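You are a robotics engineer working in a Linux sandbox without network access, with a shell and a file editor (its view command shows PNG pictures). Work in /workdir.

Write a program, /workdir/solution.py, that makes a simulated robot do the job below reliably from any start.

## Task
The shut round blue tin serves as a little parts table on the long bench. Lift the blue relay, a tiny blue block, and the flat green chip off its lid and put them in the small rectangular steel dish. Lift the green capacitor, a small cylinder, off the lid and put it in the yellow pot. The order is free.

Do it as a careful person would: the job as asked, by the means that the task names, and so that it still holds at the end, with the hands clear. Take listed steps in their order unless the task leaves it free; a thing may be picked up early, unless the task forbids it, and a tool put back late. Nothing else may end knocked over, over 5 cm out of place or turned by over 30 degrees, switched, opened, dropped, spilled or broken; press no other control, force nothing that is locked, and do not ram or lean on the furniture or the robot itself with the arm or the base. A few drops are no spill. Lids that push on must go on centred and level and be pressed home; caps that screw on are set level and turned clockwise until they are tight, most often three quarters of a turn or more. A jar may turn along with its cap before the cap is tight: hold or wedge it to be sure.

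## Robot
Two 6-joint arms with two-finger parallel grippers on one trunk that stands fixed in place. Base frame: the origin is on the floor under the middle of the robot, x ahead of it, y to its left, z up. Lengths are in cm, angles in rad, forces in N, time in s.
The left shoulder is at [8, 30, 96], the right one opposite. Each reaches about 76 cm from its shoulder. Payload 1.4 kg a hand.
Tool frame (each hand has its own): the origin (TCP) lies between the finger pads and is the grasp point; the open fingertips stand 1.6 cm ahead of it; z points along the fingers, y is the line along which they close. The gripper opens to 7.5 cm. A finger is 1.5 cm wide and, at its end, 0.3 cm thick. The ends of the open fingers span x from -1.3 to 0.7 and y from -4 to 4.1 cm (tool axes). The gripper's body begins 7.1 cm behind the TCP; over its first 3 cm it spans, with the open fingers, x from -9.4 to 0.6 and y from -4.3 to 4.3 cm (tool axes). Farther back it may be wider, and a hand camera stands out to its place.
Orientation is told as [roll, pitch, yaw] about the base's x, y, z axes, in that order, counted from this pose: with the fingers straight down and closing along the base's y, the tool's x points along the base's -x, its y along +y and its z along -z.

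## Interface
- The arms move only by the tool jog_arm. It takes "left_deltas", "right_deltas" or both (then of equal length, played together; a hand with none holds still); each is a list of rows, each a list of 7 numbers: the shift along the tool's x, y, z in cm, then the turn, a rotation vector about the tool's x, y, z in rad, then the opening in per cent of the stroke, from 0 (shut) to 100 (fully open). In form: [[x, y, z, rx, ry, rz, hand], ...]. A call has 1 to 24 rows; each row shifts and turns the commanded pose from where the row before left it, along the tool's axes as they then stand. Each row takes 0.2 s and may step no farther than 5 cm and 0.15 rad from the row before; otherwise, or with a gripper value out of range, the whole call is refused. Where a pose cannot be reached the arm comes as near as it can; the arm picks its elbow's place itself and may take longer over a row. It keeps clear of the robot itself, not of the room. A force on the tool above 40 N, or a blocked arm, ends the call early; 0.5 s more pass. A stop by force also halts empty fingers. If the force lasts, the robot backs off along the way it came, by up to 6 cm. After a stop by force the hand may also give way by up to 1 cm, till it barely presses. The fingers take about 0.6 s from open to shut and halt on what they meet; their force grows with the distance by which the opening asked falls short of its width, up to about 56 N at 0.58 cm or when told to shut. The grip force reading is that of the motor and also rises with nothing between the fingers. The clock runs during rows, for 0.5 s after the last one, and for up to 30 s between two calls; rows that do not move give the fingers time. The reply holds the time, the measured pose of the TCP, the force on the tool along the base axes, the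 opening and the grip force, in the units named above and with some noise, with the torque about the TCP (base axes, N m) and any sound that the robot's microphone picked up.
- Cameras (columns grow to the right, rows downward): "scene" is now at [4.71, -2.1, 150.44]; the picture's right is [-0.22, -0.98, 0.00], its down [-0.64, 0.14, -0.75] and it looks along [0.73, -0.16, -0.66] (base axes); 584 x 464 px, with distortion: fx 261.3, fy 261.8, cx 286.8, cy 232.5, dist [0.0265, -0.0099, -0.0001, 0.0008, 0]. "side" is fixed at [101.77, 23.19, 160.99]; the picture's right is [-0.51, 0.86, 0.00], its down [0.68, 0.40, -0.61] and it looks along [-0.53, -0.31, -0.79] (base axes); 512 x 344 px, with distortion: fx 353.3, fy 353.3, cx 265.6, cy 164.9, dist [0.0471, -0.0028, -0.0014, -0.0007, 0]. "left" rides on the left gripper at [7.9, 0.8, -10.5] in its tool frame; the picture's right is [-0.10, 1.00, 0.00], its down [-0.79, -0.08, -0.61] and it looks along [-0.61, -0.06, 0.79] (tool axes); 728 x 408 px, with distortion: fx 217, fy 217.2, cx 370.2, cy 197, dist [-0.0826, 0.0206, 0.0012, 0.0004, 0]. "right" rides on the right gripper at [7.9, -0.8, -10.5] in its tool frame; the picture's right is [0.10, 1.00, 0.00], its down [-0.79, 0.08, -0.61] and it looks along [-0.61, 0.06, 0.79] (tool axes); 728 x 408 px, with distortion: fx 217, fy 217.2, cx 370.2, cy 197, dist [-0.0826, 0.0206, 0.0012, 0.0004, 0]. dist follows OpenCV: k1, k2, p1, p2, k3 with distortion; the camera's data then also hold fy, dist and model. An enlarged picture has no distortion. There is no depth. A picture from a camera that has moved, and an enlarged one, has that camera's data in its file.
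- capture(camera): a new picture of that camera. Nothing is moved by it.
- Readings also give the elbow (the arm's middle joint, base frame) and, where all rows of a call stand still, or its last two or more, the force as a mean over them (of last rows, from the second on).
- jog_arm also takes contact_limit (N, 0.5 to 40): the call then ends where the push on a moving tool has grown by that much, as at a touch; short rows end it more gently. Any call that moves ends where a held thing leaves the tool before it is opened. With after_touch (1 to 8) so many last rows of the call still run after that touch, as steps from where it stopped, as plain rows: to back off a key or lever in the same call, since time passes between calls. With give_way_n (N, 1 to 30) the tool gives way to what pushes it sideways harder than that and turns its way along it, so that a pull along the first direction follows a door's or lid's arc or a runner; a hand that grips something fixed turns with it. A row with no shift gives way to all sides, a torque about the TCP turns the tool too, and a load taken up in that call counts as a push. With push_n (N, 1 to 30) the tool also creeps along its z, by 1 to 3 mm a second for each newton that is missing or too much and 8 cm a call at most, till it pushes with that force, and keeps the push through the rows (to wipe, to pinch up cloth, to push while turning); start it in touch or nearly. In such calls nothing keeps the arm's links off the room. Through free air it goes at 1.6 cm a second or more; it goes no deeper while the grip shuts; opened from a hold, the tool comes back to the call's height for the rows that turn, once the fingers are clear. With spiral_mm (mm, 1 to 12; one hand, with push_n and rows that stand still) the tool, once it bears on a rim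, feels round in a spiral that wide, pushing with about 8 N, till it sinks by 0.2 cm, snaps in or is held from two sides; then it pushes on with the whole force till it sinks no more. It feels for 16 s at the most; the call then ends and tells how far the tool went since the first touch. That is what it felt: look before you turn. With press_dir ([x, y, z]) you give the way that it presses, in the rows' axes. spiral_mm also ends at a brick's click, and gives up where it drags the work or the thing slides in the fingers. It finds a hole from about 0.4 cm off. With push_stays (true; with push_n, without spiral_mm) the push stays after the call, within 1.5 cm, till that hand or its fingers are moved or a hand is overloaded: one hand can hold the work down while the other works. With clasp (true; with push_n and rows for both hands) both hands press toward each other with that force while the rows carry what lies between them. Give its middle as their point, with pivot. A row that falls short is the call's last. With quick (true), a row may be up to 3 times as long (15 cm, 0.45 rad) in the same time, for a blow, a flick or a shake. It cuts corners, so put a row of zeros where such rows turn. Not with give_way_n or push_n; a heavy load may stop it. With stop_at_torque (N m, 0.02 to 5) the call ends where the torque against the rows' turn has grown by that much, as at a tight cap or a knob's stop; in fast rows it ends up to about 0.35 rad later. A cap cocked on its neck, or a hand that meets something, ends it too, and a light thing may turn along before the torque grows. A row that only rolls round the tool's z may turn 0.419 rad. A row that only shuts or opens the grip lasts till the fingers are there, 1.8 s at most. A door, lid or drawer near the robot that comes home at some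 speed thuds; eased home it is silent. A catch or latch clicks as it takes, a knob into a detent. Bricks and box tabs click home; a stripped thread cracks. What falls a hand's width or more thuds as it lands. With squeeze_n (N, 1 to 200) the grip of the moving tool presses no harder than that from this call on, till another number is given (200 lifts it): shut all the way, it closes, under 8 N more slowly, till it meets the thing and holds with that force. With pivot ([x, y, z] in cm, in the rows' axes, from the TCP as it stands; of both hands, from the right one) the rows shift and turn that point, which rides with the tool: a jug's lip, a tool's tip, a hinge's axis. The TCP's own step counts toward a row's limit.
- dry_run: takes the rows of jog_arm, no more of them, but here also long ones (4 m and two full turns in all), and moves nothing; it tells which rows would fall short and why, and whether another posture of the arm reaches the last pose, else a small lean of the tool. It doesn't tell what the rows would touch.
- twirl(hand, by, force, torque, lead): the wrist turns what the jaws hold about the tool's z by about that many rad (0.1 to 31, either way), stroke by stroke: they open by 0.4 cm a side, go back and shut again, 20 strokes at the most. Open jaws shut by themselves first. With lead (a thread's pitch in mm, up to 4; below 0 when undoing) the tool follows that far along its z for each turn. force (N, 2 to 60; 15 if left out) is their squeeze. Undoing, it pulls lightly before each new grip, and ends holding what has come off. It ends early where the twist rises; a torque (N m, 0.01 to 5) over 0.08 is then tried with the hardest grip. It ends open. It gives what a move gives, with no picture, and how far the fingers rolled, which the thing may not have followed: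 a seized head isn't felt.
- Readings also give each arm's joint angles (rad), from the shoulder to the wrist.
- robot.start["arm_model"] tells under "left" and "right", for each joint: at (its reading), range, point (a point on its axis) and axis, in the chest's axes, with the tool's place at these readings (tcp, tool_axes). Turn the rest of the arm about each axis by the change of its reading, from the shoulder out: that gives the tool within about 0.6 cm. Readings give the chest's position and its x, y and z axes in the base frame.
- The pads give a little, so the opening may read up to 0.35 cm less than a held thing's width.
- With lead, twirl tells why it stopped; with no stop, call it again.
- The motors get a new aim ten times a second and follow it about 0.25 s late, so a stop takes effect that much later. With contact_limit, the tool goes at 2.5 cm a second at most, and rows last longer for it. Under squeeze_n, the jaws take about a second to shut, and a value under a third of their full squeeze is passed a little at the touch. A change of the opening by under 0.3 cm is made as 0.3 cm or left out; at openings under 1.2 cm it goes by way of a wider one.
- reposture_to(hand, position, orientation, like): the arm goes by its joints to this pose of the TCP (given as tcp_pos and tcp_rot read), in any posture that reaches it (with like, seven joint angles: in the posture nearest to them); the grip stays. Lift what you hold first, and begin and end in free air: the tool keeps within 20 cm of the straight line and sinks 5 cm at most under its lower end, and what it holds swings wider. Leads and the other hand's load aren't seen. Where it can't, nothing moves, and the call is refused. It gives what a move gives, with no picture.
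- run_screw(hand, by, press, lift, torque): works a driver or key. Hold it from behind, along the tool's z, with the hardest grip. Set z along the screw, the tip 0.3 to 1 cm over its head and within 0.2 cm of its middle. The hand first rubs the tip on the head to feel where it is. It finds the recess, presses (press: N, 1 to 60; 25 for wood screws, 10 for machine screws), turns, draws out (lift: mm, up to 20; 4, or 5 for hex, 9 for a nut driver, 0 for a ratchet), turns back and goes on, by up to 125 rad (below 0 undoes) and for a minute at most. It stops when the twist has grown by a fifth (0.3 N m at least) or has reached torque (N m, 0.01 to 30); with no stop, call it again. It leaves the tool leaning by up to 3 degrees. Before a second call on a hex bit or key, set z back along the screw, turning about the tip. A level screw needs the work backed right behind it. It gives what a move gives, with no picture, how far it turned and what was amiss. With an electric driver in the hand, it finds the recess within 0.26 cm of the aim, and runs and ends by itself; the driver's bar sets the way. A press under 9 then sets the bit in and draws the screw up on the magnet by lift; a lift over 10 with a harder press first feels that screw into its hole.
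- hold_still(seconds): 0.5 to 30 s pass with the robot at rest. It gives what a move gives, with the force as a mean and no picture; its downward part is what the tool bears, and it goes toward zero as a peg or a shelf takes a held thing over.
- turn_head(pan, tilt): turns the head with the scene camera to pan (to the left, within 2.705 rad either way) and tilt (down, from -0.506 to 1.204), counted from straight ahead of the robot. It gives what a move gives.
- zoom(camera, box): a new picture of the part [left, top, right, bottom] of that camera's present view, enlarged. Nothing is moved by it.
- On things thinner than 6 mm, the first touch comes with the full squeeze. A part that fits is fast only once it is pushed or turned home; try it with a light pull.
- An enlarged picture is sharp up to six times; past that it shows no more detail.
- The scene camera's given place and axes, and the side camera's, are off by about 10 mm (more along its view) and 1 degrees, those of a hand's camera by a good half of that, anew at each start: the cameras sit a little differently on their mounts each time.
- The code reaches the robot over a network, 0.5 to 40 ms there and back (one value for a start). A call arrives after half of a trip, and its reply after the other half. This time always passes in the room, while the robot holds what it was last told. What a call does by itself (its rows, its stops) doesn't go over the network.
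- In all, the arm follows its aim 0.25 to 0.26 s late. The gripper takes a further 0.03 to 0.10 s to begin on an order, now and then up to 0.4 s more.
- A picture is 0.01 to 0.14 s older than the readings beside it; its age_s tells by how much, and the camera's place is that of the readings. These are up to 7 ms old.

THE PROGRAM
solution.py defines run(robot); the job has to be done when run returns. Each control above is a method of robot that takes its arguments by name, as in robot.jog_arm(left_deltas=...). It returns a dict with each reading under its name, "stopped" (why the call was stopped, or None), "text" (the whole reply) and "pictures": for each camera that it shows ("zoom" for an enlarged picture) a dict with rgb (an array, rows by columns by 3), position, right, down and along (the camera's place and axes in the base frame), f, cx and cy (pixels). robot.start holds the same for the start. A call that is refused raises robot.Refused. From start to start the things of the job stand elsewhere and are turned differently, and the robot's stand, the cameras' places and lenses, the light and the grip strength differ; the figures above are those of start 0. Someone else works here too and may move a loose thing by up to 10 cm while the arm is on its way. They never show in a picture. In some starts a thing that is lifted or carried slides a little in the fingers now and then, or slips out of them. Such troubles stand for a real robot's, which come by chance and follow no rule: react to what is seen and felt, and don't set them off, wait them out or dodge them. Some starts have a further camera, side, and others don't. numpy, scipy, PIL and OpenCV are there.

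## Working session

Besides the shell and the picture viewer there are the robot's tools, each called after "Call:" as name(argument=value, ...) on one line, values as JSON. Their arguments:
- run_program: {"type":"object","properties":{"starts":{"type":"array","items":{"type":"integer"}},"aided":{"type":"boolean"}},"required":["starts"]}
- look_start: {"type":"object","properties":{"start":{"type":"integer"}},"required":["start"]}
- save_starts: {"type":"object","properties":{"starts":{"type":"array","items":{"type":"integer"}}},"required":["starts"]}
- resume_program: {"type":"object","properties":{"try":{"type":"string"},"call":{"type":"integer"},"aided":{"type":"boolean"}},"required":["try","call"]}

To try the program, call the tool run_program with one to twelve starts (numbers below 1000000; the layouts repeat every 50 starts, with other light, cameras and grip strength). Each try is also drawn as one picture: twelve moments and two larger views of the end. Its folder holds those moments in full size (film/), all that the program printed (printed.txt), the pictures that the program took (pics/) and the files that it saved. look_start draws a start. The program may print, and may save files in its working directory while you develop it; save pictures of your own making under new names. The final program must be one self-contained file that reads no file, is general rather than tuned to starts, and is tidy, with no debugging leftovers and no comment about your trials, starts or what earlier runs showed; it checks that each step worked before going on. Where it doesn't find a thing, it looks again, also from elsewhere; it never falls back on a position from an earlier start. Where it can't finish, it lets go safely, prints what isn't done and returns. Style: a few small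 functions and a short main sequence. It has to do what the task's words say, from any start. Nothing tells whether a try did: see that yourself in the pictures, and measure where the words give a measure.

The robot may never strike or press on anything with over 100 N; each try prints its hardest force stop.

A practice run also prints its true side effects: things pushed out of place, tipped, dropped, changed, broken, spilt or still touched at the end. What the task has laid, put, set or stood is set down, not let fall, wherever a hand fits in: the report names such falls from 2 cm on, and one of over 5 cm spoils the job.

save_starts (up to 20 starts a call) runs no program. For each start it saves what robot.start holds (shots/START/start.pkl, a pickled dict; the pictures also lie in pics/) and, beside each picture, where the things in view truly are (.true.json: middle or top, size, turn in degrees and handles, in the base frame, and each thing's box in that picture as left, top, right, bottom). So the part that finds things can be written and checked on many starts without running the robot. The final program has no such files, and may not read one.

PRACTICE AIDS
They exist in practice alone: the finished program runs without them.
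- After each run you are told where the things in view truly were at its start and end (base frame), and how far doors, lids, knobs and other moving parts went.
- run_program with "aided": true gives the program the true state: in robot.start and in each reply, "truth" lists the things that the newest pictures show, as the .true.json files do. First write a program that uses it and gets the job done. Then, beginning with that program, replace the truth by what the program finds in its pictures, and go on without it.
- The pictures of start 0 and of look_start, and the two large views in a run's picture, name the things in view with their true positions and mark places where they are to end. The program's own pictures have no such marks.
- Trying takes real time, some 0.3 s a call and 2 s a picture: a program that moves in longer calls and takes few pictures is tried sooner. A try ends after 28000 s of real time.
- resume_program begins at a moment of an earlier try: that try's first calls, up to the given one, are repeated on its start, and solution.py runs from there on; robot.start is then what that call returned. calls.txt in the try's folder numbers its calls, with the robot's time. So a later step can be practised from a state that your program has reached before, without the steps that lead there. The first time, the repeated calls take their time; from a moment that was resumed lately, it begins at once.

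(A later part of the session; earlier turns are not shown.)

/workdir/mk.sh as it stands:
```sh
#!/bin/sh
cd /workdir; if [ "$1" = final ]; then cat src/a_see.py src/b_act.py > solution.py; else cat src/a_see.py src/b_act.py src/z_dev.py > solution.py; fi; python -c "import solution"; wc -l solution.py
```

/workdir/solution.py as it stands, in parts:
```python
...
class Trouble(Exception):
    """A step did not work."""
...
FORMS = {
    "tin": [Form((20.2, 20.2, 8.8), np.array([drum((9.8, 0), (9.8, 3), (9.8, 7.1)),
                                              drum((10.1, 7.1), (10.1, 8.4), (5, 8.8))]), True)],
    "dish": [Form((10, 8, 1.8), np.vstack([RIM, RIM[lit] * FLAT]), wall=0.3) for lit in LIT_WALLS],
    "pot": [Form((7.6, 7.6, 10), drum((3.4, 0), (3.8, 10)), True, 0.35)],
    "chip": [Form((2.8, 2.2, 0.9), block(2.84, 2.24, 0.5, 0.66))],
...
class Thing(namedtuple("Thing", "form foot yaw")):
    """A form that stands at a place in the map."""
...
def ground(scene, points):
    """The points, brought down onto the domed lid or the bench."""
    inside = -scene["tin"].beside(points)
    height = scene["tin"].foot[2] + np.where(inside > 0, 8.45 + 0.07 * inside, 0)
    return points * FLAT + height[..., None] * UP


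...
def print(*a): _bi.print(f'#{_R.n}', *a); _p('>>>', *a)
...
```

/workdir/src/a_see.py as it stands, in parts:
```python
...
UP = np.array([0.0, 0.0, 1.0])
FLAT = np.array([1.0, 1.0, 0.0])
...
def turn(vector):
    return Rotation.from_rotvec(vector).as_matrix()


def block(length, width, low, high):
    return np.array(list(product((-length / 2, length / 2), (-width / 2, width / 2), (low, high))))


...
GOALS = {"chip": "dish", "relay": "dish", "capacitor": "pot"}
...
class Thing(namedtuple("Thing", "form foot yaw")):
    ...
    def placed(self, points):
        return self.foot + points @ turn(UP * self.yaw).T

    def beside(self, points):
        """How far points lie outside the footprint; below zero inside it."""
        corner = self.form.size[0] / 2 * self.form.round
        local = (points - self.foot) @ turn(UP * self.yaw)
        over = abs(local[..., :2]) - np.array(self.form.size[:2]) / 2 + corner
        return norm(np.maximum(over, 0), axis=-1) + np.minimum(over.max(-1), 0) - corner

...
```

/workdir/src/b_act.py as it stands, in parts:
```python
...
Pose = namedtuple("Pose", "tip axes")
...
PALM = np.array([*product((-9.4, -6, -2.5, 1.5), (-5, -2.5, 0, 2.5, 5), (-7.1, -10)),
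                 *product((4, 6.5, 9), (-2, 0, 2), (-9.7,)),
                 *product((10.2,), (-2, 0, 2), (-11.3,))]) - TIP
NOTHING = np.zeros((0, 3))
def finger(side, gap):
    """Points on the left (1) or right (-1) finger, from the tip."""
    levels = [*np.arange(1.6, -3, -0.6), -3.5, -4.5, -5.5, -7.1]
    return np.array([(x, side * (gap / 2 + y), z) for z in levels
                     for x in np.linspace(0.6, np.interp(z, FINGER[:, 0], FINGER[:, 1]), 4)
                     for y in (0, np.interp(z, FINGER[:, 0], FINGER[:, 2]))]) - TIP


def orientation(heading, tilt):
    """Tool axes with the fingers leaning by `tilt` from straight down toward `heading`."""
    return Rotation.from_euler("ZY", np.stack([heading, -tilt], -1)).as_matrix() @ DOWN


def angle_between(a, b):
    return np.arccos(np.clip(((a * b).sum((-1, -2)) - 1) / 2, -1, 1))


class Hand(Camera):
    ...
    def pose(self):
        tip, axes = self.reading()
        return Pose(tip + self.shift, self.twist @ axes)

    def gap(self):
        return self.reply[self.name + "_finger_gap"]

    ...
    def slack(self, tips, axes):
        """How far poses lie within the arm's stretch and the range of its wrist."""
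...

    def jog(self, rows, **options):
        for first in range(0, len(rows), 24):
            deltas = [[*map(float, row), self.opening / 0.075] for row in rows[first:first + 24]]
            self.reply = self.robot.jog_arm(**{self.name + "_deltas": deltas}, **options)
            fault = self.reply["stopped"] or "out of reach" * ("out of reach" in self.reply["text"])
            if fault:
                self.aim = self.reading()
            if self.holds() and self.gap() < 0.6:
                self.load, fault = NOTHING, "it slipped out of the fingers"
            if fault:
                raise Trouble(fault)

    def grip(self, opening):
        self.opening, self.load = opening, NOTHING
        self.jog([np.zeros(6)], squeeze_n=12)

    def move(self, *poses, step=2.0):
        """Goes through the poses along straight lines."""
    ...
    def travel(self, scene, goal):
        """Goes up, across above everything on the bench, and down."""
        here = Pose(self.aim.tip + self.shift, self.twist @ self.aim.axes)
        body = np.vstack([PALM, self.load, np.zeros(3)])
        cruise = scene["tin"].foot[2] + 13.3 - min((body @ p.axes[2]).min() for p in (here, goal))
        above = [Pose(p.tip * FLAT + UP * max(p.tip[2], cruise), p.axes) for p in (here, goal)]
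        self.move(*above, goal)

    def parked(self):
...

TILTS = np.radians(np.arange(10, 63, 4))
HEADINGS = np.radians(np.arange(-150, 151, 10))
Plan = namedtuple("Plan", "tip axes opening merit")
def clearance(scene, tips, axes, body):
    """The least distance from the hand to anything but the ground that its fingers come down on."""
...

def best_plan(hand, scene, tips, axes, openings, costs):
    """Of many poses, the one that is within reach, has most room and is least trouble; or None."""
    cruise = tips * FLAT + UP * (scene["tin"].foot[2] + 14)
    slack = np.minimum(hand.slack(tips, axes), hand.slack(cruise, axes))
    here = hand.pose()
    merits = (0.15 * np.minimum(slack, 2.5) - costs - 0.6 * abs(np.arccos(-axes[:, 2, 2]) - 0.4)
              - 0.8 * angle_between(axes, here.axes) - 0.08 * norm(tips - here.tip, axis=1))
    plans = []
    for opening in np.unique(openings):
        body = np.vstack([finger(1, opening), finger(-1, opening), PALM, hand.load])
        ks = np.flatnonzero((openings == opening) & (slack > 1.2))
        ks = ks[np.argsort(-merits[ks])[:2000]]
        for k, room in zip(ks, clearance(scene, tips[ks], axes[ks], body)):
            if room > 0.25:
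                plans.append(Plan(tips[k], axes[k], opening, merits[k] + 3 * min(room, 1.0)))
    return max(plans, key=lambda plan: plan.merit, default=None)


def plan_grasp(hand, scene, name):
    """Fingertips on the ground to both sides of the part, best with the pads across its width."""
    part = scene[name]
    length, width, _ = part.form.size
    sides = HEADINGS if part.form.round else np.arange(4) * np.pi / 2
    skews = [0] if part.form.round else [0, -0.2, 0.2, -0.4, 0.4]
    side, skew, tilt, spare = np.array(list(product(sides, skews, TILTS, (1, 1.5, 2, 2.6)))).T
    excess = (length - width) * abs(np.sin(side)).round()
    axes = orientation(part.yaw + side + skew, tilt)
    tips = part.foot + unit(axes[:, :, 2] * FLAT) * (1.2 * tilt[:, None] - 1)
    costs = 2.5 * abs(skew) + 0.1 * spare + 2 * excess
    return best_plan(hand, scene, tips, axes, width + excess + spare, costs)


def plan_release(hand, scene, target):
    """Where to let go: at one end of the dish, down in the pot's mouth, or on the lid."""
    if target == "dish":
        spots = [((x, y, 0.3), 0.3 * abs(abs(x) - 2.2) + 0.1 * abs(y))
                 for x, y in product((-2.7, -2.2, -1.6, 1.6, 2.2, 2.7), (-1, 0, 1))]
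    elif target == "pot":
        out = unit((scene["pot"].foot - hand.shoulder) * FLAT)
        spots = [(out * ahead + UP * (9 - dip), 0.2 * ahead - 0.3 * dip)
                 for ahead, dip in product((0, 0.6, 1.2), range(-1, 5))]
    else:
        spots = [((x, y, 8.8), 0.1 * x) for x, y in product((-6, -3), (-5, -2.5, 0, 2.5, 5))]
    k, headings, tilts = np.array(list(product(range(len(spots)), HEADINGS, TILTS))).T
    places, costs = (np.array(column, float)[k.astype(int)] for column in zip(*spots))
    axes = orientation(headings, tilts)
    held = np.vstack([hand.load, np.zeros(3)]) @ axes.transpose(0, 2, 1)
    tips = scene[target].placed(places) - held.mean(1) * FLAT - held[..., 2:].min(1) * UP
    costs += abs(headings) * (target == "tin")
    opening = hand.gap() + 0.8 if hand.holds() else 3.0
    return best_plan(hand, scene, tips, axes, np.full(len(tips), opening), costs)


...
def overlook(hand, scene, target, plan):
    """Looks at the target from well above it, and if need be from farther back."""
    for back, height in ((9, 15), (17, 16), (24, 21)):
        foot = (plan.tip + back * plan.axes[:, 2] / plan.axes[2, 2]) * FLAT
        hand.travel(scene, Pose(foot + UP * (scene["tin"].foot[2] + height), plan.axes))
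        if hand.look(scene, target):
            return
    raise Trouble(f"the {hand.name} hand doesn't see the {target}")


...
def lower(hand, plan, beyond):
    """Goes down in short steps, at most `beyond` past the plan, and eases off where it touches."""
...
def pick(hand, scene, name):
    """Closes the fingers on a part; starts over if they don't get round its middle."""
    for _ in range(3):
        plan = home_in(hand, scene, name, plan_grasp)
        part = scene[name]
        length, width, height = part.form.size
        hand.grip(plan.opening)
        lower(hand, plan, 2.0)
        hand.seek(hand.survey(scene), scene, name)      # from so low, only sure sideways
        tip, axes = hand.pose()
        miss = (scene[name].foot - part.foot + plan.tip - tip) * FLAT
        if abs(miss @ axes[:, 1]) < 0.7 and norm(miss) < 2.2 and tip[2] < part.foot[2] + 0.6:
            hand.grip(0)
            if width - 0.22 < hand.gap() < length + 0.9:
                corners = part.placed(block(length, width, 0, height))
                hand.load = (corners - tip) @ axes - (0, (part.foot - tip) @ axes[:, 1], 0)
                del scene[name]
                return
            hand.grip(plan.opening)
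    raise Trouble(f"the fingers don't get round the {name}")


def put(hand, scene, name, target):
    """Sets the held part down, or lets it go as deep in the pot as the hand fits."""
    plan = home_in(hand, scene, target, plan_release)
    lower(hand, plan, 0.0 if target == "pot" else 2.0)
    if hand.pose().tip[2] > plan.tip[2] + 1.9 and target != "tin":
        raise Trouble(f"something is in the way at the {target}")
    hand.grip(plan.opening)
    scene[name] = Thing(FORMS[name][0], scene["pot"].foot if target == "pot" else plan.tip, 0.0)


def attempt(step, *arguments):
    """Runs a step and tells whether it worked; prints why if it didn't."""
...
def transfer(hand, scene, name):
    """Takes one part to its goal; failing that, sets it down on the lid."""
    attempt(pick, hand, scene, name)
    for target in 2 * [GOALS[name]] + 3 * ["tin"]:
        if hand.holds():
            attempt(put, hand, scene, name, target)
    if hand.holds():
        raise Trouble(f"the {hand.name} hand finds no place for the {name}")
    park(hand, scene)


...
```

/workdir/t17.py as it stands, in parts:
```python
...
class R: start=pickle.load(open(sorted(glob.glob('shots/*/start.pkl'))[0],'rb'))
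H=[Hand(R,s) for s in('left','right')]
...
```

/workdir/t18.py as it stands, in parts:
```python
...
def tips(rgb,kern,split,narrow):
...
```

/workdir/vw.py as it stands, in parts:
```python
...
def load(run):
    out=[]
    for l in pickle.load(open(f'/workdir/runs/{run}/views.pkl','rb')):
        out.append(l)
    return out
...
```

```bash
cd /workdir && python - <<'E'
def sub(path, pairs):
    s = open(path).read()
    for a, b in pairs:
        assert s.count(a) == 1, a
        s = s.replace(a, b)
    open(path, 'w').write(s)
sub('src/b_act.py', [
('''    """Takes one part to its goal; failing that, sets it down on the lid."""
''', '''    """Takes one part to its goal; failing that, sets it down on the lid or right below."""
'''),
('''        raise Trouble(f"the {hand.name} hand finds no place for the {name}")
''', '''        tip, axes = hand.pose()
        attempt(lower, hand, Pose(ground(scene, tip), axes), 2.0)
        hand.grip(hand.gap() + 0.8)
'''),
])
E
./mk.sh final; awk 'length > 100 {print FNR": "length}' solution.py; grep -n "truth\|open(\|pickle\|start [0-9]" solution.py
python - <<'E'
import ast,re
s=open('/workdir/solution.py').read();t=ast.parse(s)
names=[n.name for n in ast.walk(t) if isinstance(n,(ast.FunctionDef,ast.ClassDef))]+[x.id for n in t.body if isinstance(n,ast.Assign) for x in n.targets if isinstance(x,ast.Name)]
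print('used once only:',[n for n in names if len(re.findall(r'\b'+n+r'\b',s))<2])
import solution as S, numpy as np
sc={'tin':S.Thing(S.FORMS['tin'][0],np.array([55,0,78.]),0.)}
print(S.ground(sc,np.array([52,1,95.])),S.ground(sc,np.array([52,21,95.])))
E
cp solution.py final_a.py
```

```text
769 solution.py
used once only: ['run']
[52.          1.         86.93564056] [52. 21. 78.]
```

Call:
run_program(starts=[30,31,32,33,34,35,36,37,38,39])

```text
start 30: the program ran to its end; ended at 149 s after 162 calls; force stops 0; side effects: none; picture: runs/025_start30/film.png
truly, at the start (base frame, cm): bulged capacitor middle [50.9, -3.9, 88.2], turned 180.0 degrees; yellow pot middle [51.8, -21.3, 83.0], turned 51.0 degrees; relay middle [48.7, 4.0, 87.8], turned -180.0 degrees; screw dish middle [64.6, 21.1, 78.9], turned -55.0 degrees; memory chip middle [55.0, 7.8, 87.3], turned -180.0 degrees; lid middle [55.0, 1.0, 86.8], turned -180.0 degrees; biscuit tin middle [55.0, 1.0, 82.2], turned -180.0 degrees; power board middle [74.0, -48.0, 81.3], turned -87.0 degrees; timing board middle [63.0, -66.0, 80.6], turned -85.0 degrees
truly, at the end (base frame, cm): bulged capacitor middle [52.0, -20.3, 79.2], turned 82.0 degrees; yellow pot middle [51.7, -21.5, 83.0], turned 50.0 degrees; relay middle [62.6, 22.0, 79.3], turned -151.0 degrees; screw dish middle [65.0, 21.1, 78.9], turned -55.0 degrees; memory chip middle [66.7, 19.6, 78.7], turned 171.0 degrees; lid middle [55.2, 1.0, 86.8], turned -180.0 degrees
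All three parts are in place.

start 31: the program ran to its end; ended at 140 s after 149 calls; force stops 0; side effects: none; picture: runs/025_start31/film.png
truly, at the start (base frame, cm): bulged capacitor middle [45.9, -3.9, 88.2], turned 180.0 degrees; yellow pot middle [68.4, -22.3, 83.0], turned -111.0 degrees; relay middle [43.7, 4.0, 87.8], turned -180.0 degrees; screw dish middle [59.0, 23.4, 78.9], turned 77.0 degrees; memory chip middle [50.0, 7.8, 87.3], turned -180.0 degrees; lid middle [50.0, 1.0, 86.8], turned -180.0 degrees; biscuit tin middle [50.0, 1.0, 82.2], turned -180.0 degrees; power board middle [69.0, -48.0, 81.3], turned -87.0 degrees; timing board middle [58.0, -66.0, 80.6], turned -85.0 degrees
truly, at the end (base frame, cm): bulged capacitor middle [68.1, -22.3, 79.2], turned -166.0 degrees; yellow pot middle [68.6, -22.3, 83.0], turned -110.0 degrees; relay middle [58.1, 21.4, 79.3], turned 159.0 degrees; screw dish middle [59.0, 23.4, 78.9], turned 77.0 degrees; memory chip middle [59.7, 25.1, 78.7], turned 169.0 degrees; lid middle [50.0, 1.0, 86.8], turned 180.0 degrees; biscuit tin middle [50.0, 1.0, 82.2], turned 180.0 degrees; power board middle [69.0, -48.0, 81.3], turned -87.0 degrees
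All three parts are in place.

start 32: the program ran to its end; ended at 139 s after 164 calls; force stops 0; side effects: none; picture: runs/025_start32/film.png
truly, at the start (base frame, cm): bulged capacitor middle [45.9, 1.1, 88.2], turned 180.0 degrees; yellow pot middle [68.0, -16.6, 83.0], turned 133.0 degrees; relay middle [43.7, 9.0, 87.8], turned -180.0 degrees; screw dish middle [43.9, 26.4, 78.9], turned 109.0 degrees; memory chip middle [50.0, 12.8, 87.3], turned -180.0 degrees; lid middle [50.0, 6.0, 86.8], turned -180.0 degrees; biscuit tin middle [50.0, 6.0, 82.2], turned -180.0 degrees; power board middle [69.0, -43.0, 81.3], turned -87.0 degrees; timing board middle [58.0, -61.0, 80.6], turned -85.0 degrees; television chassis middle [67.0, -61.0, 81.5], turned -90.0 degrees
truly, at the end (base frame, cm): bulged capacitor middle [67.0, -16.3, 79.9], turned -77.0 degrees; yellow pot middle [68.5, -16.6, 83.0], turned 134.0 degrees; relay middle [43.0, 28.8, 79.3], turned -163.0 degrees; screw dish middle [44.2, 26.4, 78.9], turned 109.0 degrees; memory chip middle [45.2, 25.0, 78.7], turned -177.0 degrees; lid middle [50.0, 6.0, 86.8], turned 180.0 degrees; biscuit tin middle [50.0, 6.0, 82.2], turned 180.0 degrees; timing board middle [58.0, -61.0, 80.6], turned -85.0 degrees; power board middle [69.0, -43.0, 81.3], turned -87.0 degrees
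All three parts are in place.

start 33: the program ran to its end; ended at 263 s after 277 calls; force stops 0; side effects: none; picture: runs/025_start33/film.png
truly, at the start (base frame, cm): bulged capacitor middle [55.9, -8.9, 88.2], turned 180.0 degrees; yellow pot middle [55.9, -29.4, 83.0], turned -155.0 degrees; relay middle [53.7, -1.0, 87.8], turned -180.0 degrees; screw dish middle [72.5, 15.7, 78.9], turned 124.0 degrees; memory chip middle [60.0, 2.8, 87.3], turned -180.0 degrees; lid middle [60.0, -4.0, 86.8], turned -180.0 degrees; biscuit tin middle [60.0, -4.0, 82.2], turned -180.0 degrees
truly, at the end (base frame, cm): bulged capacitor middle [55.1, -29.6, 79.2], turned -31.0 degrees; yellow pot middle [55.6, -29.6, 83.0], turned -155.0 degrees; relay middle [53.6, 1.2, 87.7], turned 179.0 degrees; screw dish middle [72.6, 15.7, 78.9], turned 124.0 degrees; memory chip middle [72.4, 16.7, 78.7], turned 161.0 degrees; lid middle [60.3, -4.1, 86.8], turned -180.0 degrees
Trouble: the left hand has no clear way to the dish
Trouble: the left hand has no clear way to the dish
Trouble: the left hand has no clear way to the dish
Trouble: the left hand has no clear way to the dish
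Trouble: the left hand has no clear way to the dish
Trouble: the left hand has no clear way to the dish
Trouble: the left hand has no clear way to the dish
Trouble: the left hand has no clear way to the dish
Not done: relay

start 34: the program ran to its end; ended at 139 s after 153 calls; force stops 0; side effects: none; picture: runs/025_start34/film.png
truly, at the start (base frame, cm): bulged capacitor middle [50.9, -3.9, 88.2], turned 180.0 degrees; yellow pot middle [66.3, -23.2, 83.0], turned -43.0 degrees; relay middle [48.7, 4.0, 87.8], turned -180.0 degrees; screw dish middle [49.7, 22.4, 78.9], turned 114.0 degrees; memory chip middle [55.0, 7.8, 87.3], turned -180.0 degrees; lid middle [55.0, 1.0, 86.8], turned -180.0 degrees; biscuit tin middle [55.0, 1.0, 82.2], turned -180.0 degrees; power board middle [74.0, -48.0, 81.3], turned -87.0 degrees; timing board middle [63.0, -66.0, 80.6], turned -85.0 degrees
truly, at the end (base frame, cm): bulged capacitor middle [67.3, -23.7, 79.2], turned 134.0 degrees; yellow pot middle [66.6, -23.2, 83.0], turned -43.0 degrees; relay middle [48.4, 24.4, 79.3], turned -155.0 degrees; screw dish middle [49.8, 22.4, 78.9], turned 114.0 degrees; memory chip middle [51.0, 20.9, 78.7], turned 177.0 degrees; lid middle [55.0, 1.0, 86.8], turned 180.0 degrees
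All three parts are in place.

start 35: the program ran to its end; ended at 137 s after 156 calls; force stops 0; side effects: none; picture: runs/025_start35/film.png
truly, at the start (base frame, cm): bulged capacitor middle [50.9, -3.9, 88.2], turned 180.0 degrees; yellow pot middle [52.5, -20.1, 83.0], turned 174.0 degrees; relay middle [48.7, 4.0, 87.8], turned -180.0 degrees; screw dish middle [57.7, 21.3, 78.9], turned 90.0 degrees; memory chip middle [55.0, 7.8, 87.3], turned -180.0 degrees; lid middle [55.0, 1.0, 86.8], turned -180.0 degrees; biscuit tin middle [55.0, 1.0, 82.2], turned -180.0 degrees; power board middle [74.0, -48.0, 81.3], turned -87.0 degrees; timing board middle [63.0, -66.0, 80.6], turned -85.0 degrees
truly, at the end (base frame, cm): bulged capacitor middle [52.4, -20.4, 79.8], turned 179.0 degrees; yellow pot middle [52.5, -20.1, 83.0], turned 173.0 degrees; relay middle [57.3, 23.6, 79.3], turned -178.0 degrees; screw dish middle [57.7, 21.3, 78.9], turned 90.0 degrees; memory chip middle [58.2, 19.7, 78.7], turned -179.0 degrees; lid middle [55.0, 1.0, 86.8], turned 180.0 degrees
All three parts are in place.

start 36: the program ran to its end; ended at 135 s after 154 calls; force stops 0; side effects: none; picture: runs/025_start36/film.png
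truly, at the start (base frame, cm): bulged capacitor middle [45.9, -3.9, 88.2], turned 180.0 degrees; yellow pot middle [49.8, -23.6, 83.0], turned -155.0 degrees; relay middle [43.7, 4.0, 87.8], turned -180.0 degrees; screw dish middle [50.6, 21.7, 78.9], turned 16.0 degrees; memory chip middle [50.0, 7.8, 87.3], turned -180.0 degrees; lid middle [50.0, 1.0, 86.8], turned -180.0 degrees; biscuit tin middle [50.0, 1.0, 82.2], turned -180.0 degrees; power board middle [69.0, -48.0, 81.3], turned -87.0 degrees; timing board middle [58.0, -66.0, 80.6], turned -85.0 degrees
truly, at the end (base frame, cm): bulged capacitor middle [50.9, -24.5, 79.2], turned 159.0 degrees; yellow pot middle [49.6, -23.6, 83.0], turned -154.0 degrees; relay middle [52.2, 22.4, 79.3], turned -172.0 degrees; screw dish middle [50.6, 21.7, 78.9], turned 16.0 degrees; memory chip middle [48.7, 21.1, 78.7], turned -173.0 degrees; lid middle [50.0, 1.0, 86.8], turned 180.0 degrees; biscuit tin middle [50.0, 1.0, 82.2], turned 180.0 degrees; power board middle [69.0, -48.0, 81.3], turned -87.0 degrees
All three parts are in place.

start 37: the program ran to its end; ended at 148 s after 164 calls; force stops 0; side effects: none; picture: runs/025_start37/film.png
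truly, at the start (base frame, cm): bulged capacitor middle [50.9, -3.9, 88.2], turned 180.0 degrees; yellow pot middle [73.5, -17.5, 83.0], turned -28.0 degrees; relay middle [48.7, 4.0, 87.8], turned -180.0 degrees; screw dish middle [64.9, 25.7, 78.9], turned -121.0 degrees; memory chip middle [55.0, 7.8, 87.3], turned -180.0 degrees; lid middle [55.0, 1.0, 86.8], turned -180.0 degrees; biscuit tin middle [55.0, 1.0, 82.2], turned -180.0 degrees; power board middle [74.0, -48.0, 81.3], turned -87.0 degrees; timing board middle [63.0, -66.0, 80.6], turned -85.0 degrees
truly, at the end (base frame, cm): bulged capacitor middle [74.2, -16.8, 79.2], turned -154.0 degrees; yellow pot middle [73.4, -17.5, 83.0], turned -28.0 degrees; relay middle [62.2, 23.9, 79.3], turned 148.0 degrees; screw dish middle [64.9, 25.7, 78.9], turned -121.0 degrees; memory chip middle [66.2, 26.7, 78.7], turned -178.0 degrees; lid middle [55.0, 1.0, 86.8], turned 180.0 degrees
All three parts are in place.

start 38: the program ran to its end; ended at 261 s after 282 calls; force stops 0; side effects: none; picture: runs/025_start38/film.png
truly, at the start (base frame, cm): bulged capacitor middle [55.9, -8.9, 88.2], turned 180.0 degrees; yellow pot middle [78.3, -27.6, 83.0], turned 177.0 degrees; relay middle [53.7, -1.0, 87.8], turned -180.0 degrees; screw dish middle [69.7, 19.1, 78.9], turned 154.0 degrees; memory chip middle [60.0, 2.8, 87.3], turned -180.0 degrees; lid middle [60.0, -4.0, 86.8], turned -180.0 degrees; biscuit tin middle [60.0, -4.0, 82.2], turned -180.0 degrees
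truly, at the end (base frame, cm): bulged capacitor middle [54.1, -9.2, 88.1], turned -180.0 degrees; yellow pot middle [78.3, -27.6, 83.0], turned 177.0 degrees; relay middle [71.9, 17.9, 79.3], turned 171.0 degrees; screw dish middle [69.9, 19.1, 78.9], turned 154.0 degrees; memory chip middle [69.1, 19.5, 78.7], turned 162.0 degrees; lid middle [60.0, -3.9, 86.8], turned 180.0 degrees
Trouble: the right hand has no clear way to the pot
Trouble: the right hand has no clear way to the pot
Trouble: the right hand has no clear way to the pot
Trouble: the right hand has no clear way to the pot
Trouble: the right hand has no clear way to the pot
Trouble: the right hand has no clear way to the pot
Trouble: the right hand has no clear way to the pot
Trouble: the right hand has no clear way to the pot
Not done: capacitor

start 39: the program ran to its end; ended at 143 s after 154 calls; force stops 0; side effects: none; picture: runs/025_start39/film.png
truly, at the start (base frame, cm): bulged capacitor middle [50.9, -3.9, 88.2], turned 180.0 degrees; yellow pot middle [60.1, -16.9, 83.0], turned 130.0 degrees; relay middle [48.7, 4.0, 87.8], turned -180.0 degrees; screw dish middle [68.5, 18.4, 78.9], turned 72.0 degrees; memory chip middle [55.0, 7.8, 87.3], turned -180.0 degrees; lid middle [55.0, 1.0, 86.8], turned -180.0 degrees; biscuit tin middle [55.0, 1.0, 82.2], turned -180.0 degrees; power board middle [74.0, -48.0, 81.3], turned -87.0 degrees; timing board middle [63.0, -66.0, 80.6], turned -85.0 degrees
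truly, at the end (base frame, cm): bulged capacitor middle [59.8, -16.4, 79.2], turned -134.0 degrees; yellow pot middle [60.2, -16.9, 83.0], turned 131.0 degrees; relay middle [69.3, 20.6, 79.3], turned 167.0 degrees; screw dish middle [68.9, 18.4, 78.9], turned 71.0 degrees; memory chip middle [68.3, 16.7, 78.7], turned 159.0 degrees; lid middle [55.0, 1.0, 86.8], turned -180.0 degrees
Trouble: out of reach
All three parts are in place.
```

```bash
cd /workdir && ls runs/025_start33/film | tail -4; python - <<'E'
import cv2,numpy as np,glob
ims=[cv2.imread(f'runs/025_start{n}/film.png') for n in (33,38)]
print(ims[0].shape)
h=ims[0].shape[0]
cv2.imwrite('v/a.png',cv2.resize(np.vstack([i[int(h*0.58):] for i in ims]),None,fx=0.7,fy=0.7,interpolation=cv2.INTER_AREA))
E
cat t17.py | head -30; cat kin.py | head -40
```

```text
08_162s.png
09_192s.png
10_228s.png
11_263s.png
(1000, 1280, 3)
exec(open('vw.py').read().split("if __name__")[0])
from multiprocessing import Pool
class R: start=pickle.load(open(sorted(glob.glob('shots/*/start.pkl'))[0],'rb'))
H=[Hand(R,s) for s in('left','right')]
for h in H:
    p=h.parked(); h.reply=dict(h.reply); h.pose=(lambda p=p:p)
OFF={'relay':(-6.3,3),'chip':(0,6.8),'capacitor':(-4.1,-4.9)}
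def job(seed):
    rg=np.random.default_rng(seed); tin=np.array([rg.choice([50,55,55]),rg.choice([1,-4]),78.])
    sc={'tin':Thing(FORMS['tin'][0],tin,0.)}
    sc['dish']=Thing(FORMS['dish'][0],tin+(rg.uniform(-5,13),rg.uniform(18,24),0),rg.uniform(0,3))
    while True:
        sc['pot']=Thing(FORMS['pot'][0],tin+(rg.uniform(-5,19),rg.uniform(-26,-10),0),0.)
        if sc['tin'].beside(sc['pot'].foot)>4.5: break
    name=list(OFF)[seed%3]
    while True:
        d=rg.uniform(-10,10,2); 
        if not 3<norm(d)<10: continue
        t=Thing(FORMS[name][0],ground(sc,tin+(*(OFF[name]+d),0)),rg.uniform(-0.3,0.3))
        if norm((t.foot-tin)*FLAT)<9.5 and t.beside(tin)>1.25: break
    sc[name]=t
    P=[plan_grasp(h,sc,name) for h in H]; ok=[p is not None and plan_release(h,sc,GOALS[name]) is not None for p,h in zip(P,H)]
    return name,any(P),any(ok),(t.foot-tin)[:2],tin[:2],t.beside(tin)-1.2
with Pool(2) as P: res=P.map(job,range(int(sys.argv[1])))
for n in OFF:
    T=[r for r in res if r[0]==n]; print(n,len(T),'no plan',sum(not r[1] for r in T),'no direct',sum(not r[2] for r in T),*[f'{r[3].round(1)}@{r[4]}g{r[5]:.1f}' for r in T if not r[1]][:12])
import numpy as np, pickle
from scipy.spatial.transform import Rotation as Rot
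from scipy.optimize import least_squares
DOWN=np.diag([-1.,1,-1])
J=[0,1,3,4,5,6]
class Kin:
    def __init__(s,start,side):
        m=start['arm_model'][side]
        s.at=np.array(m['at'])[J]; s.rng=np.array(m['range'])[J]
        s.pt=np.array(m['point'])[J]+[0,0,96]; s.ax=np.array(m['axis'])[J]
        s.ax/=np.linalg.norm(s.ax,axis=1)[:,None]
        s.tcp=np.array(m['tcp'])+[0,0,96]; s.R=np.array(m['tool_axes']).T
    def fk(s,q):
        p=s.tcp.copy();R=s.R.copy()
        for i in range(5,-1,-1):
            Q=Rot.from_rotvec(s.ax[i]*(q[i]-s.at[i])).as_matrix()
            p=s.pt[i]+Q@(p-s.pt[i]);R=Q@R
        return p,R
    def ik(s,p,R,q0=None):
        def f(q):
            a,B=s.fk(q); return np.r_[a-p,20*Rot.from_matrix(B@R.T).as_rotvec()]
        r=least_squares(f,np.clip(s.at if q0 is None else q0,s.rng[:,0]+1e-3,s.rng[:,1]-1e-3),bounds=(s.rng[:,0],s.rng[:,1]))
        return r.x,np.linalg.norm(r.fun)
def ori(yaw,tilt,roll=0):
    return Rot.from_euler('z',yaw,degrees=True).as_matrix()@Rot.from_euler('y',-tilt,degrees=True).as_matrix()@DOWN@Rot.from_euler('z',roll,degrees=True).as_matrix()
if __name__=='__main__':
    d=pickle.load(open('shots/0/start.pkl','rb'))
    K={s:Kin(d,s) for s in('left','right')}
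    np.set_printoptions(precision=2,suppress=True)
    def mint(side,p,yaw,roll=0):
        if yaw is None:
            b=K[side].pt[0]; yaw=np.degrees(np.arctan2(p[1]-b[1],p[0]-b[0]))
        for t in range(0,90,2):
            q,e=K[side].ik(np.array(p,float),ori(yaw,t,roll))
            if e<0.05: return t,q
    for n,side,p in[('chip','left',[55,2.8,88.3]),('chip','left',[55,7.8,88.3]),('relay','left',[48.7,-1,88.5]),('cap','right',[50.9,-3.9,89.5]),('dish','left',[68.3,19.4,80]),('dish','left',[68.3,19.4,86]),('dish','left',[61,22,80]),('pot','right',[74.3,-22.7,91]),('pot','right',[74.3,-22.7,85]),('pot','right',[64,-20,85]),('pot','right',[64,-20,91]),('view','left',[48,4,95]),('view','left',[48,4,100])]:
        for yaw,roll in[(0,0),(None,0),(None,90),(None,-90),(None,110),(-90,0)]:
            print(n,p,yaw,roll,mint(side,p,yaw,roll))
```

View /workdir/v/a.png

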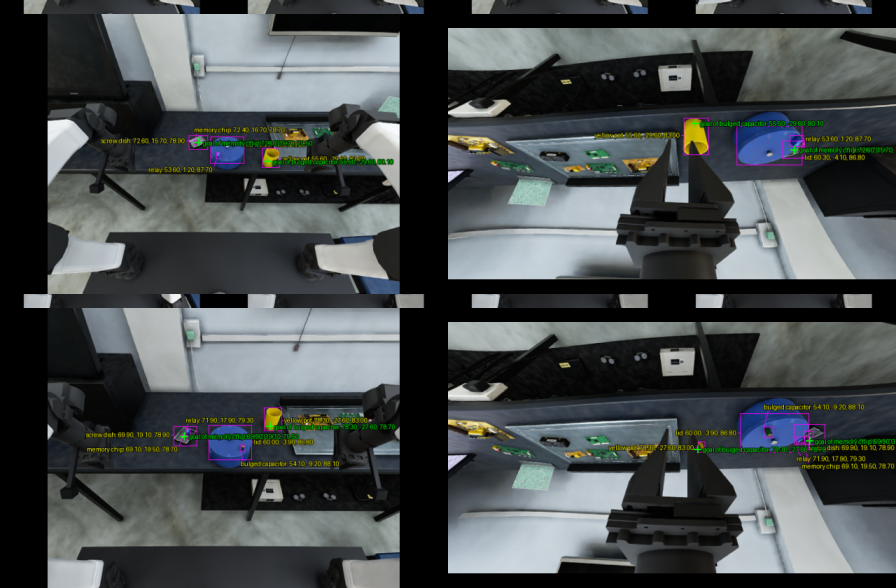

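```bash
cd /workdir && cat > t20.py <<'E'
exec(open('t17.py').read().split("OFF=")[0])
from kin import Kin
L,Rr=H
print('links',L.links,'shoulder',L.shoulder,'wrist',L.wrist,'mount',L.mount.tip)
print(np.array(R.start['arm_model']['left']['range']).T)
tin=Thing(FORMS['tin'][0],np.array([60,-4,78.]),0.)
def row(h,sc,tip,head,load=NOTHING):
    T=np.radians(np.arange(38,91,4));ax=orientation(T*0+head,T);tips=np.tile(tip,(len(T),1))
    body=np.vstack([finger(1,2.4),finger(-1,2.4),PALM,load])
    print(tip,'\n tilt ',np.degrees(T).round().astype(int),'\n slack',h.slack(tips,ax).round(1),'\n high ',h.slack(tips*FLAT+UP*92,ax).round(1),'\n room ',clearance(sc,tips,ax,body).round(1))
sc={'tin':tin,'dish':Thing(FORMS['dish'][0],np.array([72.5,15.7,78]),np.radians(124))}
for tip in ([72.5,15.7,78.8],[70.5,16.7,78.8],[72.5,15.7,80.3]): row(L,sc,np.array(tip),-0.22)
sc={'tin':tin,'pot':Thing(FORMS['pot'][0],np.array([78.3,-27.6,78]),0.)}
for tip in ([78.3,-27.6,88.5],[77.3,-27.6,89.5]): row(Rr,sc,np.array(tip),0.03)
E
python t20.py; grep -h "truly, at the start" /dev/null; python - <<'E'
import glob,re,json
P=[]
for n in range(40):
    fs=glob.glob(f'/workdir/shots/{n}/pics/000_scene.true.json')
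    if not fs: continue
    t=json.load(open(fs[0])); t=t if isinstance(t,list) else t.get('things',t)
    d={x['name']:x.get('centre',x.get('middle')) for x in t}
    P.append((n,d['biscuit tin'][:2],[round(a-b,1) for a,b in zip(d['screw dish'][:2],d['biscuit tin'])],[round(a-b,1) for a,b in zip(d['yellow pot'][:2],d['biscuit tin'])]))
import numpy as np
print(len(P),'dish rel',np.min([p[2] for p in P],0),np.max([p[2] for p in P],0),'pot rel',np.min([p[3] for p in P],0),np.max([p[3] for p in P],0))
E
```

```text
links [ 2.   26.4  25.23  7.4 ] shoulder [ 6.01 30.01 96.02] wrist [ -5.    -0.   -18.26] mount [  7.44   0.71 -12.04]
[[-2.58 -1.54  0.    0.03 -1.54  0.03 -2.06]
 [ 3.02  2.06  0.    3.05  1.54  3.11  2.06]]
[72.5 15.7 78.8] 
 tilt  [38 42 46 50 54 58 62 66 70 74 78 82 86 90] 
 slack [-2.9 -1.2  0.4  2.   3.4  4.7  5.9  7.   7.9  8.6  9.1  9.4  9.6  9.5] 
 high  [-5.9 -4.1 -2.3 -0.6  1.1  2.7  4.3  5.7  7.   8.2  9.2 10.1 10.8 11.3] 
 room  [ 1.3  1.2  1.1  0.9  0.6 -0.5 -1.6 -2.7 -3.8 -4.9 -5.9 -6.9 -7.9 -8.8]
[70.5 16.7 78.8] 
 tilt  [38 42 46 50 54 58 62 66 70 74 78 82 86 90] 
 slack [-0.7  1.   2.6  4.1  5.6  6.9  8.1  9.1 10.  10.7 11.2 11.5 11.6 11.5] 
 high  [-3.8 -2.  -0.2  1.5  3.2  4.8  6.3  7.8  9.1 10.3 11.4 12.2 12.9 13.4] 
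 room  [ 0.6  0.5  0.5  0.4  0.3 -0.5 -1.6 -2.7 -3.8 -4.9 -5.9 -6.9 -7.9 -8.8]
[72.5 15.7 80.3] 
 tilt  [38 42 46 50 54 58 62 66 70 74 78 82 86 90] 
 slack [-3.1 -1.4  0.3  1.8  3.3  4.7  5.9  7.   8.   8.7  9.3  9.7  9.9  9.9] 
 high  [-5.9 -4.1 -2.3 -0.6  1.1  2.7  4.3  5.7  7.   8.2  9.2 10.1 10.8 11.3] 
 room  [ 1.9  1.8  1.8  1.7  1.6  1.  -0.1 -1.2 -2.3 -3.4 -4.4 -5.4 -6.4 -7.3]
[ 78.3 -27.6  88.5] 
 tilt  [38 42 46 50 54 58 62 66 70 74 78 82 86 90] 
 slack [-8.9 -7.2 -5.4 -3.8 -2.1 -0.6  0.8  2.1  3.3  4.4  5.3  6.   6.6  6.9] 
 high  [-9.9 -8.1 -6.4 -4.7 -3.  -1.4  0.1  1.5  2.8  3.9  5.   5.8  6.5  7. ] 
 room  [1.6 1.6 1.6 1.6 1.5 1.5 1.3 1.2 1.1 1.  1.  0.8 0.7 0.5]
[ 77.3 -27.6  89.5] 
 tilt  [38 42 46 50 54 58 62 66 70 74 78 82 86 90] 
 slack [-8.2 -6.5 -4.7 -3.  -1.4  0.2  1.6  3.   4.2  5.3  6.2  7.   7.6  7.9] 
 high  [-9.  -7.2 -5.4 -3.7 -2.  -0.5  1.1  2.5  3.8  4.9  5.9  6.8  7.5  8. ] 
 room  [1.6 1.6 1.6 1.6 1.6 1.6 1.6 1.6 1.6 1.6 1.6 1.6 1.5 1.5]
30 dish rel [-5.9 16.1] [13.3 24.3] pot rel [ -5.3 -25.9] [ 19.3 -14.1]
```

```bash
cd /workdir && cp -r src src_025 && python - <<'E'
def sub(path, pairs):
    s = open(path).read()
    for a, b in pairs:
        assert s.count(a) == 1, a
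        s = s.replace(a, b)
    open(path, 'w').write(s)
sub('src/b_act.py', [
('''def angle_between(a, b):
''', '''def tilt_of(axes):
    return np.arccos(-axes[..., 2, 2])


def raised(axes, angle):
    """The tool axes with that much more tilt."""
    return axes @ turn(np.multiply.outer(angle, (0, -1, 0)))


def angle_between(a, b):
'''),
('''    def jog(self, rows, **options):
''', '''    def within_reach(self, tip, axes):
        """The pose, with the fingers raised as far as it takes to reach it."""
        choices = raised(axes, np.arange(0, 0.4, 0.03))
        return Pose(tip, choices[np.argmax(np.minimum(self.slack(tip, choices), 1.2))])

    def jog(self, rows, **options):
'''),
('''        above = [Pose(p.tip * FLAT + UP * max(p.tip[2], cruise), p.axes) for p in (here, goal)]
        self.move(*above, goal)
''', '''        above = [(p.tip * FLAT + UP * max(p.tip[2], cruise), p.axes) for p in (here, goal)]
        self.move(*(self.within_reach(*pose) for pose in (*above, goal)))
'''),
('''np.arange(10, 63, 4)''', '''np.arange(10, 83, 4)'''),
('''    cruise = tips * FLAT + UP * (scene["tin"].foot[2] + 14)
    slack = np.minimum(hand.slack(tips, axes), hand.slack(cruise, axes))
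''', '''    slack = np.minimum(hand.slack(tips, axes), hand.slack(tips + 6 * UP, axes))
'''),
('''0.6 * abs(np.arccos(-axes[:, 2, 2]) - 0.4)''', '''0.6 * abs(tilt_of(axes) - 0.4)'''),
('''    for back, height in ((9, 15), (17, 16), (24, 21)):
        foot = (plan.tip + back * plan.axes[:, 2] / plan.axes[2, 2]) * FLAT
        hand.travel(scene, Pose(foot + UP * (scene["tin"].foot[2] + height), plan.axes))
''', '''    axes = raised(plan.axes, min(0.9 - tilt_of(plan.axes), 0))
    for back, height in ((9, 15), (17, 16), (24, 21)):
        foot = (plan.tip + back * axes[:, 2] / axes[2, 2]) * FLAT
        hand.travel(scene, Pose(foot + UP * (scene["tin"].foot[2] + height), axes))
'''),
])
E
cat > t21.py <<'E'
# Monte-Carlo: both parts into a far dish, capacitor into a far pot
exec(open('t17.py').read().split("OFF=")[0])
OFF={'relay':(-6.3,3),'chip':(0,6.8),'capacitor':(-4.1,-4.9)}
def job(a):
    seed,x=a;rg=np.random.default_rng(seed); tin=np.array([x,rg.choice([1,-4,-4,-9]),78.])
    sc={'tin':Thing(FORMS['tin'][0],tin,0.)}
    while True:
        sc['dish']=Thing(FORMS['dish'][0],tin+(rg.uniform(8,14),rg.uniform(14,24),0),rg.uniform(0,3))
        if sc['dish'].beside(tin)>11.5: break
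    sc['pot']=Thing(FORMS['pot'][0],tin+(rg.uniform(14,20),rg.uniform(-26,-14),0),0.)
    for n in OFF: sc[n]=Thing(FORMS[n][0],ground(sc,tin+(*OFF[n],0)),0.)
    out={}
    for n,h in (('chip',H[0]),('relay',H[0]),('capacitor',H[1])):
        h.load=NOTHING;p=plan_grasp(h,sc,n)
        if p is None: out[n]='nograsp';continue
        part=sc.pop(n);l,w,ht=part.form.size
        h.load=(part.placed(block(l,w,0,ht))-p.tip)@p.axes;h.reply[h.name+'_finger_gap']=w
        q=plan_release(h,sc,GOALS[n]);h.load,load=NOTHING,h.load
        if q is None: out[n]='none';continue
        out[n]=round(np.degrees(tilt_of(q.axes)))
        if n!='capacitor': sc[n]=Thing(part.form,ground(sc,q.tip+q.axes@load.mean(0)),np.arctan2(q.axes[1,2],q.axes[0,2]))
    return out,sc['dish'].foot[:2].round(1),sc['pot'].foot[:2].round(1)
import collections
for x in map(float,sys.argv[2:]):
    with Pool(2) as P: res=P.map(job,[(s,x) for s in range(int(sys.argv[1]))])
    print('tin x',x)
    for n in OFF:
        print(' ',n,sorted(collections.Counter(str(r[0][n]) for r in res).items()),*[r[2 if n=='capacitor' else 1] for r in res if isinstance(r[0][n],str)][:8])
E
time python t21.py 60 60 62 65
```

```text
tin x 60.0
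  relay [('42', 6), ('46', 5), ('50', 17), ('54', 20), ('none', 12)] [73.7 11.4] [73.9 13.2] [73.7 11.9] [73.6 12.7] [73.3 17.7] [72.6 11.3] [73.  10.5] [71.4 10.2]
  chip [('42', 4), ('46', 14), ('50', 30), ('54', 6), ('none', 6)] [73.4 12.8] [73.1 13.1] [72.9  8.4] [72.3  7.8] [73.2  7.2] [73.   6.2]
  capacitor [('62', 10), ('66', 11), ('70', 17), ('74', 18), ('78', 4)]
tin x 62.0
  relay [('46', 2), ('50', 9), ('54', 20), ('none', 29)] [74.9 14.1] [75.7 11.4] [71.8 13.1] [75.4 12.8] [75.9 13.2] [71.2 13.3] [75.7 11.9] [75.1 13.1]
  chip [('46', 9), ('50', 25), ('54', 1), ('none', 25)] [74.9 14.1] [75.7 11.4] [74.8 15.2] [75.4 12.8] [75.9 13.2] [75.7 11.9] [75.1 13.1] [74.9  8.4]
  capacitor [('66', 8), ('70', 9), ('74', 19), ('78', 11), ('82', 9), ('none', 4)] [ 81.9 -22.4] [ 81.6 -15.5] [ 80.7 -14.6] [ 81.8 -21.2]
tin x 65.0
  relay [('50', 5), ('54', 7), ('none', 48)] [77.9 14.1] [78.7 11.4] [74.8 13.1] [74.4 13. ] [76.1 19.8] [77.8 15.2] [75.1 13.7] [78.4 12.8]
  chip [('50', 4), ('54', 2), ('none', 54)] [77.9 14.1] [78.7 11.4] [74.8 13.1] [76.1 19.8] [77.8 15.2] [75.1 13.7] [78.4 12.8] [78.9 13.2]
  capacitor [('74', 5), ('78', 10), ('82', 7), ('none', 38)] [ 83.4 -28.5] [ 82.6 -26.3] [ 82.6 -25.5] [ 84.9 -22.4] [ 84.2 -25.3] [ 83.3 -19. ] [ 82.1 -33.4] [ 82.8 -18.4]
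real	0m52.929s
user	1m38.457s
sys	0m3.105s
```

```bash
cd /workdir && python - <<'E'
s=open('src/b_act.py').read()
a=s.index('def best_plan(');b=s.index('def plan_grasp(')
s=s[:a]+'''def best_plan(hand, scene, tips, axes, openings, costs):
    """Of many poses, the one that is within reach, has most room and is least trouble; or None."""
    slack = np.minimum(hand.slack(tips, axes), hand.slack(tips + 6 * UP, axes))
    here = hand.pose()
    merits = (0.15 * np.minimum(slack, 2.5) - costs - 0.6 * abs(tilt_of(axes) - 0.4)
              - 0.8 * angle_between(axes, here.axes) - 0.08 * norm(tips - here.tip, axis=1))
    plans = []
    for opening in np.unique(openings):
        body = np.vstack([finger(1, opening), finger(-1, opening), PALM, hand.load])
        order = np.flatnonzero((openings == opening) & (slack > 1.2))
        order = order[np.argsort(-merits[order])]
        for ks in np.split(order, (2000, 4000, 6000, 8000))[:-1]:
            plans += [Plan(tips[k], axes[k], opening, merits[k] + 3 * min(room, 1.0))
                      for k, room in zip(ks, clearance(scene, tips[ks], axes[ks], body))
                      if room > 0.25]
            if plans:
                break
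    return max(plans, key=lambda plan: plan.merit, default=None)


'''+s[b:]
def sub(pairs):
    global s
    for a, b in pairs:
        assert s.count(a) == 1, a
        s = s.replace(a, b)
sub([('''        spots = [((x, y, 0.3), 0.3 * abs(abs(x) - 2.2) + 0.1 * abs(y))
                 for x, y in product((-2.7, -2.2, -1.6, 1.6, 2.2, 2.7), (-1, 0, 1))]
''','''        ends, across = (-3.1, -2.7, -2.2, -1.6, 1.6, 2.2, 2.7, 3.1), (-2, -1, 0, 1, 2)
        spots = [((x, y, 0.3 + gap), 0.3 * abs(abs(x) - 2.2) + 0.15 * y ** 2 + 3 * gap)
                 for x, y, gap in product(ends, across, (0, 1))]
'''),
('''    """Sets the held part down, or lets it go as deep in the pot as the hand fits."""
''','''    """Sets the held part down, or lets it go as low as the hand fits."""
'''),
('''    lower(hand, plan, 0.0 if target == "pot" else 2.0)
''','''    fits = target != "pot" and plan.tip[2] + (PALM @ plan.axes[2]).min() > scene["tin"].foot[2] + 1
    lower(hand, plan, 2.0 if fits else 0.0)
'''),
])
open('src/b_act.py','w').write(s)
E
time python t21.py 60 60 62; python - <<'E'
exec(open('/workdir/vw.py').read().split("if __name__")[0])
for t in range(42,66,4): print(t,round((PALM@orientation(0.,np.radians(t))[2]).min(),2))
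E
```

```text
tin x 60.0
  relay [('42', 5), ('46', 4), ('50', 19), ('54', 32)]
  chip [('42', 5), ('46', 14), ('50', 29), ('54', 11), ('none', 1)] [73.   6.2]
  capacitor [('62', 10), ('66', 11), ('70', 17), ('74', 18), ('78', 4)]
tin x 62.0
  relay [('46', 1), ('50', 13), ('54', 41), ('58', 3), ('none', 2)] [75.2  7.2] [75.   6.2]
  chip [('46', 9), ('50', 25), ('54', 21), ('none', 5)] [75.4 12.8] [74.9  8.4] [73.2  6.4] [75.2  7.2] [75.   6.2]
  capacitor [('66', 8), ('70', 9), ('74', 19), ('78', 11), ('82', 9), ('none', 4)] [ 81.9 -22.4] [ 81.6 -15.5] [ 80.7 -14.6] [ 81.8 -21.2]
42 2.78
46 1.81
50 0.83
54 -0.18
58 -1.31
62 -2.42
real	1m13.151s
user	2m10.399s
sys	0m4.890s
```

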